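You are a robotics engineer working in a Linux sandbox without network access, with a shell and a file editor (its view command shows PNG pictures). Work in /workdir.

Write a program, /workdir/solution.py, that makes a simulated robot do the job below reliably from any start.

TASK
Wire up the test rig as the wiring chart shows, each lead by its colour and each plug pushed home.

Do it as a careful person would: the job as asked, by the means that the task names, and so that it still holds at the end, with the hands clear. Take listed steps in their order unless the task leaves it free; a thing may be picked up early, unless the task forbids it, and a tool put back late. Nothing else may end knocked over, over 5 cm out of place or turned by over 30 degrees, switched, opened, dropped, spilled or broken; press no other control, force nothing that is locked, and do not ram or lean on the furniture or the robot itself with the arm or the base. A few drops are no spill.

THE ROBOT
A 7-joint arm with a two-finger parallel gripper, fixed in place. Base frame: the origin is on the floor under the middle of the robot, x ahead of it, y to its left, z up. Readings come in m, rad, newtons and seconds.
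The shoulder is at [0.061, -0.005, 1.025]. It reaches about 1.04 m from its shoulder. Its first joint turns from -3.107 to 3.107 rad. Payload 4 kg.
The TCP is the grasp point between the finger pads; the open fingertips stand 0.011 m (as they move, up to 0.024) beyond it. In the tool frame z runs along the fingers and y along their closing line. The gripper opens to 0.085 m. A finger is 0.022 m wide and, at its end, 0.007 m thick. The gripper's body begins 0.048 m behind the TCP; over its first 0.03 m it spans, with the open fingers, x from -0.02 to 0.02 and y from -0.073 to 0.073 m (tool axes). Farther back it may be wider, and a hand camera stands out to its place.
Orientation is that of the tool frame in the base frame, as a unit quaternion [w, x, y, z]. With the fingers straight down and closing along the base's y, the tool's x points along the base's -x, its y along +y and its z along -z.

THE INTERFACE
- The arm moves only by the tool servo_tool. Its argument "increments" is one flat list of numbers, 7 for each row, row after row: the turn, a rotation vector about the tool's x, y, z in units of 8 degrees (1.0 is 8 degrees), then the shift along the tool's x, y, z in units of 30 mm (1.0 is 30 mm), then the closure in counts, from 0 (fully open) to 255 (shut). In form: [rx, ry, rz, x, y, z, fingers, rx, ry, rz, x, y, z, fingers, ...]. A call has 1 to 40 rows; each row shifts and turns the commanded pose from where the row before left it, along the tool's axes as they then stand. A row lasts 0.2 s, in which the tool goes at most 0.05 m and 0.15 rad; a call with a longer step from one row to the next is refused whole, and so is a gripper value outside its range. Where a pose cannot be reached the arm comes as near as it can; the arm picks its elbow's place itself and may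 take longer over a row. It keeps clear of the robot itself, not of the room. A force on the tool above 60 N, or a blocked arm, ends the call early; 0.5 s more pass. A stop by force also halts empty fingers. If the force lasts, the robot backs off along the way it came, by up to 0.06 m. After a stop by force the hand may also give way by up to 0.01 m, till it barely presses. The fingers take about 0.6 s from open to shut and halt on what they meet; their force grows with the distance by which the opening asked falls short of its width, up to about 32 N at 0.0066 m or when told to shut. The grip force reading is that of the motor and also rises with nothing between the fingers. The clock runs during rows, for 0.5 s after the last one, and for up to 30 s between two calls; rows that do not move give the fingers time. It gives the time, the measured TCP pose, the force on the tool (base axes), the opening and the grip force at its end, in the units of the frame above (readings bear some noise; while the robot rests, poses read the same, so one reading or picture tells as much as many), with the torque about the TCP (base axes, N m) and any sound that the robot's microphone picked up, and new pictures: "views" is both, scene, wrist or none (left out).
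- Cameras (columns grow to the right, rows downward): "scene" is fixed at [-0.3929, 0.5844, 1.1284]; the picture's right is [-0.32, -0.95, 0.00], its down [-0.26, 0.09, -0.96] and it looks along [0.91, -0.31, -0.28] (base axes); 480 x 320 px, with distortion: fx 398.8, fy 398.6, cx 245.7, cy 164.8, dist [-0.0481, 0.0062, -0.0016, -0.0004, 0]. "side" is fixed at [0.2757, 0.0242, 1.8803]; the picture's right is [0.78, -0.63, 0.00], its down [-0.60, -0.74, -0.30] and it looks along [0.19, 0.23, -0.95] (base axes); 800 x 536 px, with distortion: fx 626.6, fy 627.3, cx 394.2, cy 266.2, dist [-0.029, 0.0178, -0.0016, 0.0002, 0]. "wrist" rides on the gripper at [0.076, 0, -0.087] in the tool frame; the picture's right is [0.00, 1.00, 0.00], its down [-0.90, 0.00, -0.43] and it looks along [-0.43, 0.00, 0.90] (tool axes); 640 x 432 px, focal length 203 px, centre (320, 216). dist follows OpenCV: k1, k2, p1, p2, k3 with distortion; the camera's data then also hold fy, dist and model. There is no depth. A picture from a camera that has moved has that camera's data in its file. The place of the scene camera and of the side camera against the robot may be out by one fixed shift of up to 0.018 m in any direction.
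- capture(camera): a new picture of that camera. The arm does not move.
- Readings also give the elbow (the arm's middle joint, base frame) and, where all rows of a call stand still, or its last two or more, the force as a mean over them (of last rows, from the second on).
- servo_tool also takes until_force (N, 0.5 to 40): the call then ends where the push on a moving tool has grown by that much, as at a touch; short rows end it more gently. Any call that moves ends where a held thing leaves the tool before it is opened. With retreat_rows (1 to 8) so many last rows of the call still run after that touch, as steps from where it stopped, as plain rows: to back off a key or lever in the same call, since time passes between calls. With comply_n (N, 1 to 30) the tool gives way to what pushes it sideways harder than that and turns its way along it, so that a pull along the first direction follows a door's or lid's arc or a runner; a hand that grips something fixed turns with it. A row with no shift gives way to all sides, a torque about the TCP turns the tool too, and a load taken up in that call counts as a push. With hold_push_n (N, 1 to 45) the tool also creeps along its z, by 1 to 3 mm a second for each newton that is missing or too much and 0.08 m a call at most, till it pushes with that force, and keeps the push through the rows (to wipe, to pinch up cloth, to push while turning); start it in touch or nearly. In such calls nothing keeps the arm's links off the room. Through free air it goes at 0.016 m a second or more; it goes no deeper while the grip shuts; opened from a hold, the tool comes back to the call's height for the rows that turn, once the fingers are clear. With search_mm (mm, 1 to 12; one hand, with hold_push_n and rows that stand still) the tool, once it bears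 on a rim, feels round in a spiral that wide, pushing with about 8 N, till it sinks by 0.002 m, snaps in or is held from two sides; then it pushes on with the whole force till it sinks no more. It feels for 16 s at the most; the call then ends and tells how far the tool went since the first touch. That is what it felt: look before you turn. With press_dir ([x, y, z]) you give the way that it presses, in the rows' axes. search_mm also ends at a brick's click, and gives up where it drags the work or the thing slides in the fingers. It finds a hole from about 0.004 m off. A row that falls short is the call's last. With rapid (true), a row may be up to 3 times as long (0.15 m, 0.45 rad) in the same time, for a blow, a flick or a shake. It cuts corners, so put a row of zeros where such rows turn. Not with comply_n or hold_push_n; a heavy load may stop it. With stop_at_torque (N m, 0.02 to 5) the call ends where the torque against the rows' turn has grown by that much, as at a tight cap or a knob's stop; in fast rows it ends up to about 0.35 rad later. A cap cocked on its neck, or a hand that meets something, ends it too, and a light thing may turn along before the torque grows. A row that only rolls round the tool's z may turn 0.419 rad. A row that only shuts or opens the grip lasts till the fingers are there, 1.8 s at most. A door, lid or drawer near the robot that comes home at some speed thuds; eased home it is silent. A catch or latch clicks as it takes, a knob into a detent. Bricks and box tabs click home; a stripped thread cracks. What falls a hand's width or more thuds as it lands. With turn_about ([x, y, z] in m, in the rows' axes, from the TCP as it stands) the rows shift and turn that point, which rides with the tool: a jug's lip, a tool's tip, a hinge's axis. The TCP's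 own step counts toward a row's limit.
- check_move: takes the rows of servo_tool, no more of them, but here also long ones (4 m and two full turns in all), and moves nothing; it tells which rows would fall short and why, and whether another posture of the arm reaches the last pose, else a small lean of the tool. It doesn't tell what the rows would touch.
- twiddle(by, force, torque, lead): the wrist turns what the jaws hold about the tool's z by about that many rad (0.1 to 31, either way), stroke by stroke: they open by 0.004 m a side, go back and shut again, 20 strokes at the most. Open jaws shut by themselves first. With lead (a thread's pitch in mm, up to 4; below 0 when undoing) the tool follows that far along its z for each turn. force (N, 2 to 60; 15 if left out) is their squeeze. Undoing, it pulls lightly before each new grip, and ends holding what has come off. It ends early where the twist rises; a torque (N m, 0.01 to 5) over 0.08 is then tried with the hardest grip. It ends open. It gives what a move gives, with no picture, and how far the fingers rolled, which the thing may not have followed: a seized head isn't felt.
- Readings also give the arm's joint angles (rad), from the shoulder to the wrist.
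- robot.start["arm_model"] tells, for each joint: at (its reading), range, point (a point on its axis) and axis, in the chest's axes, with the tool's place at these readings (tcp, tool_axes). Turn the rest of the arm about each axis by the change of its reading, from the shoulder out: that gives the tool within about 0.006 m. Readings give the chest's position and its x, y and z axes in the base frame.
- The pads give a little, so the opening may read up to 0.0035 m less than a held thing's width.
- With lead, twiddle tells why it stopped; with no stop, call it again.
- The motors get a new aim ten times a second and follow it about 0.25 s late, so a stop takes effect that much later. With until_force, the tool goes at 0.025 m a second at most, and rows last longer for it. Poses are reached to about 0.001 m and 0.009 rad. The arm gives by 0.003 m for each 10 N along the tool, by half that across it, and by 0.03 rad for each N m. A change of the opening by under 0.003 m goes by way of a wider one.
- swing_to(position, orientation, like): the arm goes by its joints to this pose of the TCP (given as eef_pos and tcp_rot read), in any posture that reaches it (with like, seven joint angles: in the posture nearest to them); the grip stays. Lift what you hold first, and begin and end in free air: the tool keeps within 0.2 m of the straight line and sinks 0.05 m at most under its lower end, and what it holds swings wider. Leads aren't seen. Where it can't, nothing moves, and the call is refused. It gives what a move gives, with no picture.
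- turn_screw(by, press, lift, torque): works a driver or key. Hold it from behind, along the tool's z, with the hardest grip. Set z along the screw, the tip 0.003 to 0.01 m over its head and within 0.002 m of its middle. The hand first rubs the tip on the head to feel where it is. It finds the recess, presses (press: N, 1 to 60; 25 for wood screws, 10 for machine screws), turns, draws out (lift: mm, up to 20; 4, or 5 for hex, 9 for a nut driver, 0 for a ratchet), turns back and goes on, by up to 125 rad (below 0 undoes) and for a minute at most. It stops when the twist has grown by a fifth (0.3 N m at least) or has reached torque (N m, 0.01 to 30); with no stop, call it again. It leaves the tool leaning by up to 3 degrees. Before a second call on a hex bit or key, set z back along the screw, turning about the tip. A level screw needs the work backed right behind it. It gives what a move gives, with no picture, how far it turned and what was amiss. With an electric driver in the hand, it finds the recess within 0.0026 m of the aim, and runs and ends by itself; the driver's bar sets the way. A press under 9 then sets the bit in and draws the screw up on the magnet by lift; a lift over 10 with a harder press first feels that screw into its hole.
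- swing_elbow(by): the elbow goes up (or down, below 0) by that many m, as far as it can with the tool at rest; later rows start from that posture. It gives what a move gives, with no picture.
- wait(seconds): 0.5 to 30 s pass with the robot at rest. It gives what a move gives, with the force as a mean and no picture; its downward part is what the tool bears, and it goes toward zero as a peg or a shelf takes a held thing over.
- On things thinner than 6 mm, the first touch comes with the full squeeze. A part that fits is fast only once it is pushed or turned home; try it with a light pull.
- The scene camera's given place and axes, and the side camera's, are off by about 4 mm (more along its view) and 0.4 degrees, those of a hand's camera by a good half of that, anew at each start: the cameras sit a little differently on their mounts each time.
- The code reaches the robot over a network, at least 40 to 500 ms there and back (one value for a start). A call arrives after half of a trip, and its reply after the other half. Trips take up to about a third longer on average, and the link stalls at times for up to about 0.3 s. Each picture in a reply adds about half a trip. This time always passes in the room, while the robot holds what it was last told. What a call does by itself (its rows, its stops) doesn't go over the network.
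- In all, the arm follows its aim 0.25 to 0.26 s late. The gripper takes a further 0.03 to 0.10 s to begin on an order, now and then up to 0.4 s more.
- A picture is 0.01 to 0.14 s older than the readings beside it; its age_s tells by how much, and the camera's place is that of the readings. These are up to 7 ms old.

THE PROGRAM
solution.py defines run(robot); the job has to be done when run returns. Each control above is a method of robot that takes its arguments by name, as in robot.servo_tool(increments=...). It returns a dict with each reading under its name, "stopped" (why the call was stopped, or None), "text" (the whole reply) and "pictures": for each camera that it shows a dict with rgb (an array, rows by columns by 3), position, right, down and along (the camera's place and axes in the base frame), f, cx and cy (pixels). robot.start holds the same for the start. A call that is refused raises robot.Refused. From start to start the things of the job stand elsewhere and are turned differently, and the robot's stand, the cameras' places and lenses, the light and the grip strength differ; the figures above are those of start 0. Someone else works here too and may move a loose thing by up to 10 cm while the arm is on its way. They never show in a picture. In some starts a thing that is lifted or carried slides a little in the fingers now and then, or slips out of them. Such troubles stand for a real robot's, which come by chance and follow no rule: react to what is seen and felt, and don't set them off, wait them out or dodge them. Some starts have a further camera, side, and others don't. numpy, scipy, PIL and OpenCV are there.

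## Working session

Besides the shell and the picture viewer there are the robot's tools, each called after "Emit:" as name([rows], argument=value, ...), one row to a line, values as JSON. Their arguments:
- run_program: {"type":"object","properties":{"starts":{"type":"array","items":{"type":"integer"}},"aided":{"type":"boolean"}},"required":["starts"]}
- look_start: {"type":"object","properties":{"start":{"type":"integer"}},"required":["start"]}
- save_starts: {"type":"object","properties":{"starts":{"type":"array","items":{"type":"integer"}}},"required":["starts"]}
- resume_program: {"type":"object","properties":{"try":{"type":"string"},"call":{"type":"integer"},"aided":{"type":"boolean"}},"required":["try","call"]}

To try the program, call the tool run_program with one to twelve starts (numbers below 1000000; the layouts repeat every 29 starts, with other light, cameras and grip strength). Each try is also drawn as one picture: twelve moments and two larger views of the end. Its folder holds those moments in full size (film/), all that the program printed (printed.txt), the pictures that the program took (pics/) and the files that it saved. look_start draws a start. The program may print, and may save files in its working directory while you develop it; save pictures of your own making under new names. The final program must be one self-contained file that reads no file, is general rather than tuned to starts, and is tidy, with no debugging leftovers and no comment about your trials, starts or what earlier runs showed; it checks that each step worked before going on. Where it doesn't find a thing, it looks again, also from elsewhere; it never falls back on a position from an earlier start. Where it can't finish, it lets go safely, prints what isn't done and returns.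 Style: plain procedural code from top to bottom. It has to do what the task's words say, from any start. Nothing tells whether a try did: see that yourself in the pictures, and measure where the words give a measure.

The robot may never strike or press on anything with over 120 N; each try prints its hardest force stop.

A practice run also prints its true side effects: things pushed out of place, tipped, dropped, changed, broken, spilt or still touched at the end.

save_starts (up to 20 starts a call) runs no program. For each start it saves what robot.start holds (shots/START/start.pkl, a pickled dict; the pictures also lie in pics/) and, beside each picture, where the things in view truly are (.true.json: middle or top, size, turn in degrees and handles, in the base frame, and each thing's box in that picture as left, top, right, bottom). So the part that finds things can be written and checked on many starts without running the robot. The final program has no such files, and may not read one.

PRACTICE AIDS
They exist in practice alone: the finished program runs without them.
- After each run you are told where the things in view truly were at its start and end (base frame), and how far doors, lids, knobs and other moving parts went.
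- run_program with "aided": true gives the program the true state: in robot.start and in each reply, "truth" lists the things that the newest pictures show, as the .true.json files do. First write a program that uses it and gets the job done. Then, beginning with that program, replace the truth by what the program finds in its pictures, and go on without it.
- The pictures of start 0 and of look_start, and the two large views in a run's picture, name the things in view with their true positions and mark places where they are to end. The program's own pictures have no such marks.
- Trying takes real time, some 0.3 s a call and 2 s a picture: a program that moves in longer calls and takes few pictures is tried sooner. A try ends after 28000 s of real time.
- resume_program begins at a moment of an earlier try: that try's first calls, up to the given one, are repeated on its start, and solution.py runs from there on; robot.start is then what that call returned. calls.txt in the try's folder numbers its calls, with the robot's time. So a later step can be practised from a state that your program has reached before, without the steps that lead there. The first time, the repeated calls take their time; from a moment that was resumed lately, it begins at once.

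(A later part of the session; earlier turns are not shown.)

Emit:
run_program(starts=[0,1,26], aided=true)

```text
start 0: the program ran to its end; ended at 78 s after 26 calls; force stops 0; side effects: none; picture: runs/007_start0/film.png
truly, at the start (base frame, m): red lead middle [0.488, 0.351, 0.743]; red plug middle [0.365, 0.452, 0.747], turned 51.0 degrees; red plug middle [0.606, 0.245, 0.747], turned -132.0 degrees; orange lead middle [0.364, 0.512, 0.744]; orange plug middle [0.299, 0.656, 0.747], turned 20.0 degrees; orange plug middle [0.43, 0.368, 0.747], turned -160.0 degrees; black lead middle [0.304, 0.314, 0.743]; black plug middle [0.186, 0.421, 0.746], turned 48.0 degrees; black plug middle [0.421, 0.208, 0.746], turned -132.0 degrees; yellow lead middle [0.7, 0.006, 0.743]; yellow plug middle [0.588, 0.121, 0.747], turned 44.0 degrees; yellow plug middle [0.811, -0.109, 0.747], turned -136.0 degrees; blue lead middle [0.59, -0.011, 0.743]; blue plug middle [0.454, 0.075, 0.747], turned 58.0 degrees; blue plug middle [0.726, -0.097, 0.747], turned -122.0 degrees; purple lead middle [0.652, 0.107, 0.743]
truly, at the end (base frame, m): red lead middle [0.488, 0.351, 0.743]; red plug middle [0.365, 0.452, 0.747], turned 51.0 degrees; red plug middle [0.606, 0.245, 0.747], turned -132.0 degrees; orange lead middle [0.364, 0.512, 0.744]; orange plug middle [0.299, 0.656, 0.747], turned 20.0 degrees; orange plug middle [0.43, 0.368, 0.747], turned -160.0 degrees; black lead middle [0.304, 0.314, 0.743]; black plug middle [0.186, 0.421, 0.746], turned 48.0 degrees; black plug middle [0.421, 0.208, 0.746], turned -132.0 degrees; yellow lead middle [0.7, 0.006, 0.743]; yellow plug middle [0.588, 0.121, 0.747], turned 44.0 degrees; yellow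 plug middle [0.811, -0.109, 0.747], turned -136.0 degrees; blue lead middle [0.59, -0.011, 0.743]; blue plug middle [0.454, 0.075, 0.747], turned 58.0 degrees; blue plug middle [0.726, -0.097, 0.747], turned -122.0 degrees; purple lead middle [0.652, 0.107, 0.743]
[ 0.605   0.3212  0.7402 -0.7859] [-0.45 -2.79 -3.18  0.04  2.39  4.33] [-0.11  0.06 -0.02  0.18  0.15 -0.16  0.09  0.04 -0.   -0.08 -0.09 -0.05]
red 1.46 [ 0.055 -0.052  0.007] [0.6066 0.2453 0.7481] [-0.2 -0.5  1.   3.8  1.4 -1.7] 0.0
orange 1.11 [-0.154 -0.092  0.007] [0.43   0.3685 0.7473] [-3.5  0.2  0.1  2.5  4.2  0. ] 0.005
black 1.4 [-0.047 -0.207  0.007] [0.4209 0.2083 0.7417] [-2.9 -2.8 -5.4 -3.4 -2.1 -1. ] 0.089
yellow 1.47 [ 0.45  -0.156  0.007] [ 0.811  -0.1082  0.7482] [-2.1 -1.7  1.   4.7  0.3 -0.8] 0.003
blue 1.48 [ 0.38  -0.21   0.007] [ 0.7254 -0.0956  0.747 ] [-1.5  0.5 -0.2  4.2 -0.4  2.9] 0.001
purple 1.48 [ 0.343 -0.113  0.007] [ 0.7686 -0.0014  0.7465] [-0.7  0.6 -0.6  4.3 -0.   2.1] 0.001
real 65 s, cpu 6 s

start 1: the program ran to its end; ended at 74 s after 24 calls; force stops 0; side effects: none; picture: runs/007_start1/film.png
truly, at the start (base frame, m): red lead middle [0.478, 0.197, 0.743]; red plug middle [0.477, 0.356, 0.747], turned 0.0 degrees; red plug middle [0.478, 0.038, 0.747], turned -180.0 degrees; orange lead middle [0.514, 0.011, 0.743]; orange plug middle [0.507, 0.169, 0.747], turned 2.0 degrees; orange plug middle [0.521, -0.148, 0.747], turned -178.0 degrees; black lead middle [0.271, 0.109, 0.743]; black plug middle [0.267, 0.267, 0.746], turned 2.0 degrees; black plug middle [0.275, -0.049, 0.746], turned -178.0 degrees; yellow lead middle [0.493, -0.217, 0.743]; yellow plug middle [0.467, -0.058, 0.747], turned 9.0 degrees; yellow plug middle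 [0.519, -0.375, 0.747], turned -171.0 degrees; blue lead middle [0.308, -0.349, 0.743]; blue plug middle [0.34, -0.192, 0.747], turned -11.0 degrees; blue plug middle [0.276, -0.506, 0.747], turned 169.0 degrees; purple lead middle [0.467, -0.338, 0.743]
truly, at the end (base frame, m): red lead middle [0.478, 0.197, 0.743]; red plug middle [0.477, 0.356, 0.747], turned 0.0 degrees; red plug middle [0.478, 0.038, 0.747], turned -180.0 degrees; orange lead middle [0.514, 0.011, 0.743]; orange plug middle [0.507, 0.169, 0.747], turned 2.0 degrees; orange plug middle [0.521, -0.148, 0.747], turned -178.0 degrees; black lead middle [0.271, 0.109, 0.743]; black plug middle [0.267, 0.267, 0.746], turned 2.0 degrees; black plug middle [0.275, -0.049, 0.746], turned -178.0 degrees; yellow lead middle [0.493, -0.217, 0.743]; yellow plug middle [0.467, -0.058, 0.747], turned 9.0 degrees; yellow plug middle [0.519, -0.375, 0.747], turned -171.0 degrees; blue lead middle [0.308, -0.349, 0.743]; blue plug middle [0.34, -0.192, 0.747], turned -11.0 degrees; blue plug middle [0.276, -0.506, 0.747], turned 169.0 degrees; purple lead middle [0.467, -0.338, 0.743]
[ 0.5551 -0.1006  0.7392 -1.5704] [-1.88 -2.97 -3.07 -3.76 -1.09 -0.18] [ 0.02 -0.03  0.    0.14 -0.16 -0.13  0.17  0.21  0.02 -0.02 -0.08 -0.14]
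red 1.46 [-0.459 -0.078  0.007] [0.4777 0.356  0.7459] [-2.4 -0.8 -0.3 -5.8  2.8 -0.1] 0.004
orange 1.47 [ 0.047 -0.035  0.007] [ 0.5216 -0.1477  0.7468] [ 0.2  1.5  0.6  4.4  0.7 -2.4] 0.005
yellow 1.46 [ 0.272 -0.037  0.007] [ 0.5194 -0.3743  0.7469] [ 0.3  0.9  0.7  6.1 -2.1 -0.9] 0.004
blue 1.47 [ 0.404 -0.279  0.007] [ 0.2771 -0.5049  0.7469] [-1.5  0.8  0.7  5.7  1.8  3.8] 0.007
purple 1.47 [ 0.396 -0.087  0.007] [ 0.4688 -0.4971  0.7462] [-1.   0.5  0.   5.5 -0.9  0.6] 0.002
real 62 s, cpu 5 s

start 26: the program ran to its end; ended at 76 s after 22 calls; force stops 0; side effects: none; picture: runs/007_start26/film.png
truly, at the start (base frame, m): red lead middle [0.332, -0.01, 0.743]; red plug middle [0.384, 0.14, 0.747], turned -19.0 degrees; red plug middle [0.28, -0.16, 0.747], turned 161.0 degrees; orange lead middle [0.469, 0.026, 0.743]; orange plug middle [0.451, 0.184, 0.747], turned 7.0 degrees; orange plug middle [0.487, -0.131, 0.747], turned -173.0 degrees; black lead middle [0.3, 0.04, 0.743]; black plug middle [0.275, 0.197, 0.746], turned 9.0 degrees; black plug middle [0.326, -0.116, 0.747], turned -170.0 degrees; yellow lead middle [0.372, -0.464, 0.743]; yellow plug middle [0.354, -0.304, 0.747], turned 6.0 degrees; yellow plug middle [0.39, -0.623, 0.747], turned -174.0 degrees; blue lead middle [0.432, -0.325, 0.744]; blue plug middle [0.381, -0.174, 0.747], turned 19.0 degrees; blue plug middle [0.5, -0.466, 0.747], turned -147.0 degrees; purple lead middle [0.445, -0.458, 0.743]
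truly, at the end (base frame, m): red lead middle [0.332, -0.01, 0.743]; red plug middle [0.384, 0.14, 0.747], turned -19.0 degrees; red plug middle [0.28, -0.16, 0.747], turned 161.0 degrees; orange lead middle [0.469, 0.026, 0.743]; orange plug middle [0.451, 0.184, 0.747], turned 7.0 degrees; orange plug middle [0.487, -0.131, 0.747], turned -173.0 degrees; black lead middle [0.3, 0.04, 0.743]; black plug middle [0.275, 0.197, 0.746], turned 9.0 degrees; black plug middle [0.326, -0.116, 0.747], turned -170.0 degrees; yellow lead middle [0.372, -0.464, 0.743]; yellow plug middle [0.354, -0.304, 0.747], turned 6.0 degrees; yellow plug middle [0.39, -0.623, 0.747], turned -174.0 degrees; blue lead middle [0.432, -0.325, 0.744]; blue plug middle [0.381, -0.174, 0.747], turned 19.0 degrees; blue plug middle [0.5, -0.466, 0.747], turned -147.0 degrees; purple lead middle [0.445, -0.458, 0.743]
[ 0.5548 -0.2006  0.7403 -1.5705] [ 0.1  -1.2  -4.39  3.43  3.19  0.14] [-0.12 -0.11 -0.16 -0.02  0.05  0.03  0.04  0.04  0.04  0.02  0.09  0.09]
orange 1.47 [-0.387 -0.103  0.007] [0.4505 0.1845 0.7475] [-1.7  1.3  0.1 -4.5  1.6  1.5] 0.004
yellow 1.49 [ 0.421 -0.165  0.007] [ 0.3902 -0.6221  0.7479] [-1.   0.2  0.5  5.5 -1.   1.2] 0.001
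blue 1.47 [ 0.265 -0.055  0.007] [ 0.5004 -0.4658  0.7482] [-1.1  0.3  0.9  4.3  0.4  2.5] 0.0
purple 1.46 [ 0.412 -0.099  0.007] [ 0.4564 -0.6145  0.747 ] [ 0.4  0.2 -0.2  4.8  1.3  0.4] 0.0
real 60 s, cpu 5 s
```

```bash
cd /workdir; ls dev runs; wc -l dev/*.py
```

```text
dev:
ba.py
cam.py
chart.py
coarse.py
m1.py
m2.py
m3.py
m4.py
main.py
rec.py
rigs.pkl
rl.py
stat.py
t1.py
x1.py
x2.py
x3.py
xlib.py

runs:
003_start3
004_start3
005_start3
006_start0
006_start1
006_start26
006_start9
007_start0
007_start1
007_start26
   66 dev/ba.py
   34 dev/cam.py
   16 dev/chart.py
   41 dev/coarse.py
   27 dev/m1.py
   18 dev/m2.py
   18 dev/m3.py
   25 dev/m4.py
  638 dev/main.py
   32 dev/rec.py
   22 dev/rl.py
   13 dev/stat.py
   20 dev/t1.py
   15 dev/x1.py
   22 dev/x2.py
   24 dev/x3.py
   39 dev/xlib.py
 1070 total
```

```bash
cd /workdir; sed -n 1,330p dev/main.py
```

```text
"""Wire up the test rig as its chart shows.

The hand camera finds the rig and its twelve sockets, and from the same pictures the error of
its own mount. Each plug is then found, gripped by its sides, checked in the hand, pushed home
and tried with a light pull. Places are in the rig's frame, in metres: x along the row of
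devices, y into the sockets, z up from the bench. A yaw of 0 points at the rig, +90 degrees left.
"""
import itertools

import cv2
import numpy as np
from scipy.optimize import least_squares
from scipy.spatial.transform import Rotation

DEG = np.pi / 180
RIGHT, AHEAD, UP = np.eye(3)

# The sockets from left to right: name and distance from the middle of the row.
SOCKETS = [("BATTERY OUT", -0.3362), ("STOP IN", -0.2542), ("STOP OUT", -0.2122),
           ("CAMERA USB", -0.1312), ("CONTROLLER POWER", -0.0492), ("CONTROLLER USB", -0.0072),
           ("CONTROLLER NET", 0.0348), ("CONTROLLER BUS", 0.0768), ("LASER NET", 0.1508),
           ("SHOULDER IN", 0.2238), ("SHOULDER OUT", 0.2658), ("ELBOW IN", 0.3418)]
# The wiring chart: each lead's left and right socket.
CHART = {"red": (0, 1), "orange": (2, 4), "black": (3, 5),
         "yellow": (6, 8), "blue": (7, 9), "purple": (10, 11)}
LEAD_AT = {socket: colour for colour, pair in CHART.items() for socket in pair}
SOCKET_HEIGHT = 0.042
BENCH_HEIGHT = 0.74  # a first guess; the sockets give the true one

# Width and height of a plug's body, length, width and height of its metal tip.
BARREL = (0.014, 0.014, 0.010, 0.0055, 0.0055)
USB = (0.018, 0.012, 0.009, 0.012, 0.0045)
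NET = (0.016, 0.014, 0.013, 0.0117, 0.008)
PLUG = {"red": BARREL, "orange": BARREL, "black": USB, "yellow": NET, "blue": NET, "purple": NET}
HALF_BODY = 0.015
CORD_LENGTH = 0.27
# Hue range in degrees and full saturation of the leads and devices, against the bench's grey.
PAINT = {"red": (-25, 15, 0.62), "orange": (16, 43, 0.64), "yellow": (44, 80, 0.64),
         "green": (110, 180, 0.45), "blue": (195, 245, 0.55), "purple": (255, 310, 0.42)}
# The devices: left and right end, height of the case, colour.
DEVICES = [(-0.371, -0.301, 0.086, "blue"), (-0.275, -0.191, 0.080, "yellow"),
           (-0.165, -0.097, 0.104, None), (-0.070, 0.098, 0.095, None), (0.124, 0.178, 0.080, None),
           (0.203, 0.287, 0.085, "green"), (0.313, 0.371, 0.085, "green")]
BOARD = ((-0.395, -0.012, 0.0), (0.395, 0.095, 0.014))

# The patch of bench on which leads are looked for, and the grain of maps of it.
MAP_LOW, MAP_HIGH, MAP_STEP = np.array([-0.70, -0.42]), np.array([0.70, 0.12]), 0.001
CARRY_HEIGHT = 0.068
SHUT = 255

state = {}


class Trouble(Exception):
    """A step did not work; the caller lets go and tries anew."""


# ---------------------------------------------------------------- geometry

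def wrap(angle):
    return (angle + np.pi) % (2 * np.pi) - np.pi


def turn_z(angle):
    c, s = np.cos(angle), np.sin(angle)
    return np.array([[c, -s, 0], [s, c, 0], [0, 0, 1]])


def yaw_of(direction):
    return np.arctan2(-direction[0], direction[1])


def plug_axes(yaw, pitch=0.0, roll=0.0):
    """Columns: along the plug toward its tip, to its left, to its top."""
    return Rotation.from_euler("ZYX", [yaw + np.pi / 2, -pitch, roll]).as_matrix()


def lean(tilt):
    """Tool axes in a plug's axes: the camera on the tip's side, the hand leaning back by tilt."""
    c, s = np.cos(tilt), np.sin(tilt)
    return np.array([[c, 0, s], [0, -1, 0], [s, 0, -c]])


def corners(low, high):
    return np.array(list(itertools.product(*zip(low, high))))


def socket_place(socket):
    return np.array([state["socket_x"][socket], 0.0, SOCKET_HEIGHT])


def finger_reach(opening):
    """The angle of the finger links, and how far the fingertips stand beyond the TCP."""
    angles = np.linspace(0.82, 0, 30)
    halves = 0.0425 + 0.037 * (np.cos(angles) - 1) - 0.044 * np.sin(angles)
    angle = np.interp(opening / 2, halves, angles)
    return angle, 0.0103 + 0.037 * np.sin(angle) + 0.044 * (np.cos(angle) - 1)


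def hand_parts(opening):
    """The hand as blocks of eight corners in the tool frame; the first two are the fingertips."""
    angle, tip = finger_reach(opening)
    half = opening / 2
    knee_y = 0.0306 + 0.0315 * np.cos(angle) + 0.0038 * np.sin(angle)
    knee_z = -0.0835 + 0.0315 * np.sin(angle) - 0.0038 * np.cos(angle)
    # Half width, then the span in y and the z of the near and of the far end.
    links = [(0.011, (half, half + 0.0075, tip), (half, half + 0.013, tip - 0.038)),
             (0.0135, (half, half + 0.030, tip - 0.040), (half, half + 0.032, tip - 0.056)),
             (0.0135, (half + 0.018, half + 0.033, tip - 0.048), (knee_y - 0.014, knee_y + 0.007, knee_z)),
             (0.0195, (half, half + 0.015, tip - 0.039), (0.005, 0.024, -0.080))]
    parts = [np.array([(x, side * y, end[2]) for x in (-width, width) for end in ends for y in end[:2]])
             for width, *ends in links for side in (-1, 1)]
    return parts + [corners((-0.020, -0.036, -0.095), (0.020, 0.036, -0.050)),
                    corners((-0.036, -0.036, -0.300), (0.036, 0.036, -0.090)),
                    corners((-0.057, -0.020, -0.115), (-0.030, 0.020, -0.075)),
                    corners((0.062, -0.022, -0.115), (0.100, 0.022, -0.078)),
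                    corners((0.030, -0.047, -0.165), (0.090, 0.047, -0.135))]


def hand_points(opening):
    """Points all over the hand, in the tool frame."""
    shares = np.array([[1, 0], [0.67, 0.33], [0.33, 0.67], [0, 1]])
    weights = np.einsum("ai,bj,ck->abcijk", shares, shares, shares).reshape(-1, 8)
    return np.vstack([weights @ part for part in hand_parts(opening)])


def rig_blocks():
    """The board, the devices with what stands on them and the seated plugs, as low and high corners."""
    blocks = [BOARD, ((-0.372, 0.025, 0.0), (0.372, 0.09, 0.118))]
    blocks += [((left, 0.0, 0.0), (right, 0.08, height)) for left, right, height, _ in DEVICES]
    for socket in state["seated"]:
        x = state["socket_x"][socket]
        blocks.append(((x - 0.009, -0.045, SOCKET_HEIGHT - 0.008), (x + 0.009, 0.0, SOCKET_HEIGHT + 0.008)))
    return np.array(blocks)


def rig_clearance(points):
    blocks = rig_blocks()
    points = points[(points[:, 1] > -0.075) & (points[:, 2] < 0.15)][:, None]
    return np.maximum(blocks[:, 0] - points, points - blocks[:, 1]).max(-1).min(initial=0.03)


def within_reach(place, axes, yaw):
    """Whether the arm, elbow up, takes this pose with room to spare in its joints."""
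    wrist = place - 0.3095 * axes[:, 2] - state["shoulder"]
    span = np.linalg.norm(wrist)
    if not 0.265 < span < 0.715 or np.hypot(*wrist[:2]) < 0.12:
        return False
    along = (span ** 2 + 0.42 ** 2 - 0.314 ** 2) / (2 * span)
    raised = UP - wrist * wrist[2] / span ** 2
    elbow = wrist * along / span + raised / np.linalg.norm(raised) * np.sqrt(0.42 ** 2 - along ** 2)
    bend = np.arccos(np.clip((wrist - elbow) @ axes[:, 2] / 0.314, -1, 1))
    return bend < 1.9 and abs(yaw - yaw_of(wrist)) < 160 * DEG


# ---------------------------------------------------------------- cameras

def set_rig(pose):
    """Take a new pose of the rig in the base frame: x, y, height of the bench, yaw."""
    state["rig"] = np.array(pose, float)
    state["shoulder"] = turn_z(-pose[3]) @ (state["base_shoulder"] - pose[:3])


def view_of(picture, rig=None, mount=None):
    """A picture with its camera's place and axes (right, down, along) in the rig's frame."""
    rig = state["rig"] if rig is None else rig
    axes = np.stack([picture["right"], picture["down"], picture["along"]], 1)
    place = np.asarray(picture["position"], float)
    if "tool" in picture:
        mount = state["mount"] if mount is None else mount
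        place = place + axes @ mount[:3]
        axes = axes @ Rotation.from_rotvec(mount[3:]).as_matrix()
    to_rig = turn_z(-rig[3])
    return {**picture, "place": to_rig @ (place - rig[:3]), "axes": to_rig @ axes}


def project(view, points):
    """Pixels of points; those behind the camera land outside the picture."""
    local = (np.asarray(points) - view["place"]) @ view["axes"]
    depth = np.maximum(local[..., 2], 1e-3)
    x, y = local[..., 0] / depth, local[..., 1] / depth
    if view.get("dist") is not None:
        square = np.minimum(x * x + y * y, 1.5)
        gain = 1 + view["dist"][0] * square + view["dist"][1] * square ** 2
        x, y = x * gain, y * gain
    return np.stack([view["cx"] + view["f"] * x, view["cy"] + view.get("fy", view["f"]) * y], -1)


def sample(image, pixels, how=cv2.INTER_LINEAR):
    """The image's values at a two-dimensional array of pixels; zero outside it."""
    pixels = np.clip(pixels, -9, 9999).astype(np.float32)
    return cv2.remap(image, pixels[..., 0], pixels[..., 1], how)


def plane(origin, across, down, size, step):
    columns, rows = np.meshgrid(np.arange(size[0]) * step, np.arange(size[1]) * step)
    return origin + columns[..., None] * across + rows[..., None] * down


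def silhouette(view, solids, grow=0):
    """The mask of the pixels that these convex solids cover."""
    mask = np.zeros(view["rgb"].shape[:2], np.uint8)
    for solid in solids:
        pixels = np.clip(project(view, solid), -20000, 20000).astype(np.float32)
        cv2.fillConvexPoly(mask, np.round(cv2.convexHull(pixels) * 4).astype(np.int32), 1, shift=2)
    if grow:
        mask = cv2.dilate(mask, cv2.getStructuringElement(cv2.MORPH_ELLIPSE, (2 * grow + 1,) * 2))
    return mask > 0


def hand_mask(view, grow=4):
    place, axes = tool_pose(view["tool"])
    return silhouette(view, [place + part @ axes.T for part in hand_parts(view["tool"]["opening"])[:9]], grow)


def rig_mask(view):
    """The pixels that show the rig or what stands behind it."""
    solids = [corners(*block) for block in rig_blocks()[:2 + len(DEVICES)]]
    return silhouette(view, solids + [corners((-0.7, 0.13, 0.0), (0.7, 0.3, 0.01))], 1)


def paint_share(colours, name):
    """For each pixel, the share from 0 to 1 that has this paint; grey is (1, 1, 1)."""
    low, high, full = PAINT[name]
    red, green, blue = np.moveaxis(colours, -1, 0)
    hue = np.arctan2(np.sqrt(3) * (green - blue), 2 * red - green - blue) / DEG
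    off = np.abs((hue - (low + high) / 2 + 180) % 360 - 180) - (high - low) / 2
    top = colours.max(-1)
    saturation = (top - colours.min(-1)) / (top + 0.05)
    return (np.clip(0.5 - off / 3, 0, 1) * np.clip((saturation / full - 0.15) / 0.7, 0, 1)).astype(np.float32)


def read_bench(picture):
    """A view with the share of each lead's colour in its pixels, and the mask of what it hides."""
    view = view_of(picture)
    rgb = view["rgb"].astype(np.float32)
    view["hand"] = hand_mask(view)
    view["hidden"] = view["hand"] | rig_mask(view)
    bench = silhouette(view, [corners((-0.5, -0.27, 0.0), (0.5, -0.03, 0.0))]) & ~view["hidden"]
    if bench.sum() > 3000:
        state["grey"] = np.median(rgb[bench], 0)
    colours = rgb / state["grey"]
    view["share"] = {name: paint_share(colours, name) for name in CHART if name in PAINT}
    painted = np.max(list(view["share"].values()), 0)
    value = colours.mean(-1)
    filled = np.where(view["hidden"] | (painted > 0.3) | (value < 0.55), 1.0, value)
    small = np.clip(filled[::3, ::3] * 100, 0, 255).astype(np.uint8)
    light = cv2.resize(cv2.medianBlur(small, 27), value.shape[::-1]).astype(np.float32) / 100
    view["value"] = value / light
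    view["share"]["black"] = np.clip((0.84 - view["value"]) / 0.16, 0, 1) * np.clip(1 - 2 * painted, 0, 1)
    return view


# ---------------------------------------------------------------- moving the arm

def tool_pose(reply=None):
    reply = reply or state["reply"]
    w, x, y, z = reply["tcp_rot"]
    to_rig = turn_z(-state["rig"][3])
    return (to_rig @ (np.array(reply["eef_pos"]) - state["rig"][:3]),
            to_rig @ Rotation.from_quat([x, y, z, w]).as_matrix())


def tool_force():
    return turn_z(-state["rig"][3]) @ np.array(state["reply"].get("mean force", state["reply"]["wrist_force"]))


def grip_for(opening):
    return float(np.clip(round(SHUT * (1 - opening / 0.085)), 0, SHUT))


def steps_along(poses, stride, twist):
    """Rows without the grip, from the tool's pose through poses of place, axes and unwrapped yaw."""
    place, axes = tool_pose()
    yaw = state["yaw"] + wrap(yaw_of(np.cross(UP, axes[:, 1])) - state["yaw"])
    rows = []
    for goal, goal_axes, goal_yaw in poses:
        swing = goal_yaw - yaw
        rest = Rotation.from_matrix(axes.T @ turn_z(-swing) @ goal_axes).as_rotvec()
        count = int(np.ceil(max(np.linalg.norm(goal - place) / stride,
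                                (abs(swing) + np.linalg.norm(rest)) / twist, 1e-6)))
        before = axes
        for share in np.arange(1, count + 1) / count:
            after = turn_z(swing * share) @ axes @ Rotation.from_rotvec(rest * share).as_matrix()
            turn = Rotation.from_matrix(before.T @ after).as_rotvec()
            rows.append([*turn / (8 * DEG), *before.T @ (goal - place) / count / 0.03])
            before = after
        place, axes, yaw = goal, goal_axes, goal_yaw
    return rows


def flat_rows(rows):
    return [float(number) for row in rows for number in (*row, state["grip"])]


def servo(rows, **options):
    state["reply"] = state["robot"].servo_tool(increments=flat_rows(rows), **options)
    return state["reply"]


def still(count):
    return [[0.0] * 6] * count


def move(*poses, stride=0.04, twist=0.14, rest=0, **options):
    """Go through the poses; raises Trouble where the arm is stopped unasked."""
    rows = steps_along(poses, stride, twist) + still(rest)
    while rows:
        batch, rows = rows[:40], rows[40:]
        reply = servo(batch, **({} if rows else options))
        if reply["stopped"]:
            break
    heading = yaw_of(np.cross(UP, tool_pose()[1][:, 1]))
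    state["yaw"] = poses[-1][2] + wrap(heading - poses[-1][2])
    if reply["stopped"] and "until_force" not in options:
        raise Trouble(reply["stopped"])
    return reply


def settle(pose, within=0.0007):
    """Correct the arm's place until it stands at the pose."""
    for _ in range(3):
        place, axes = tool_pose()
        if np.linalg.norm(place - pose[0]) < within and np.abs(axes - pose[1]).max() < 0.008:
            return
        move(pose, rest=1)
    if np.linalg.norm(tool_pose()[0] - pose[0]) > 0.004:
        raise Trouble("the arm does not reach its place")
```

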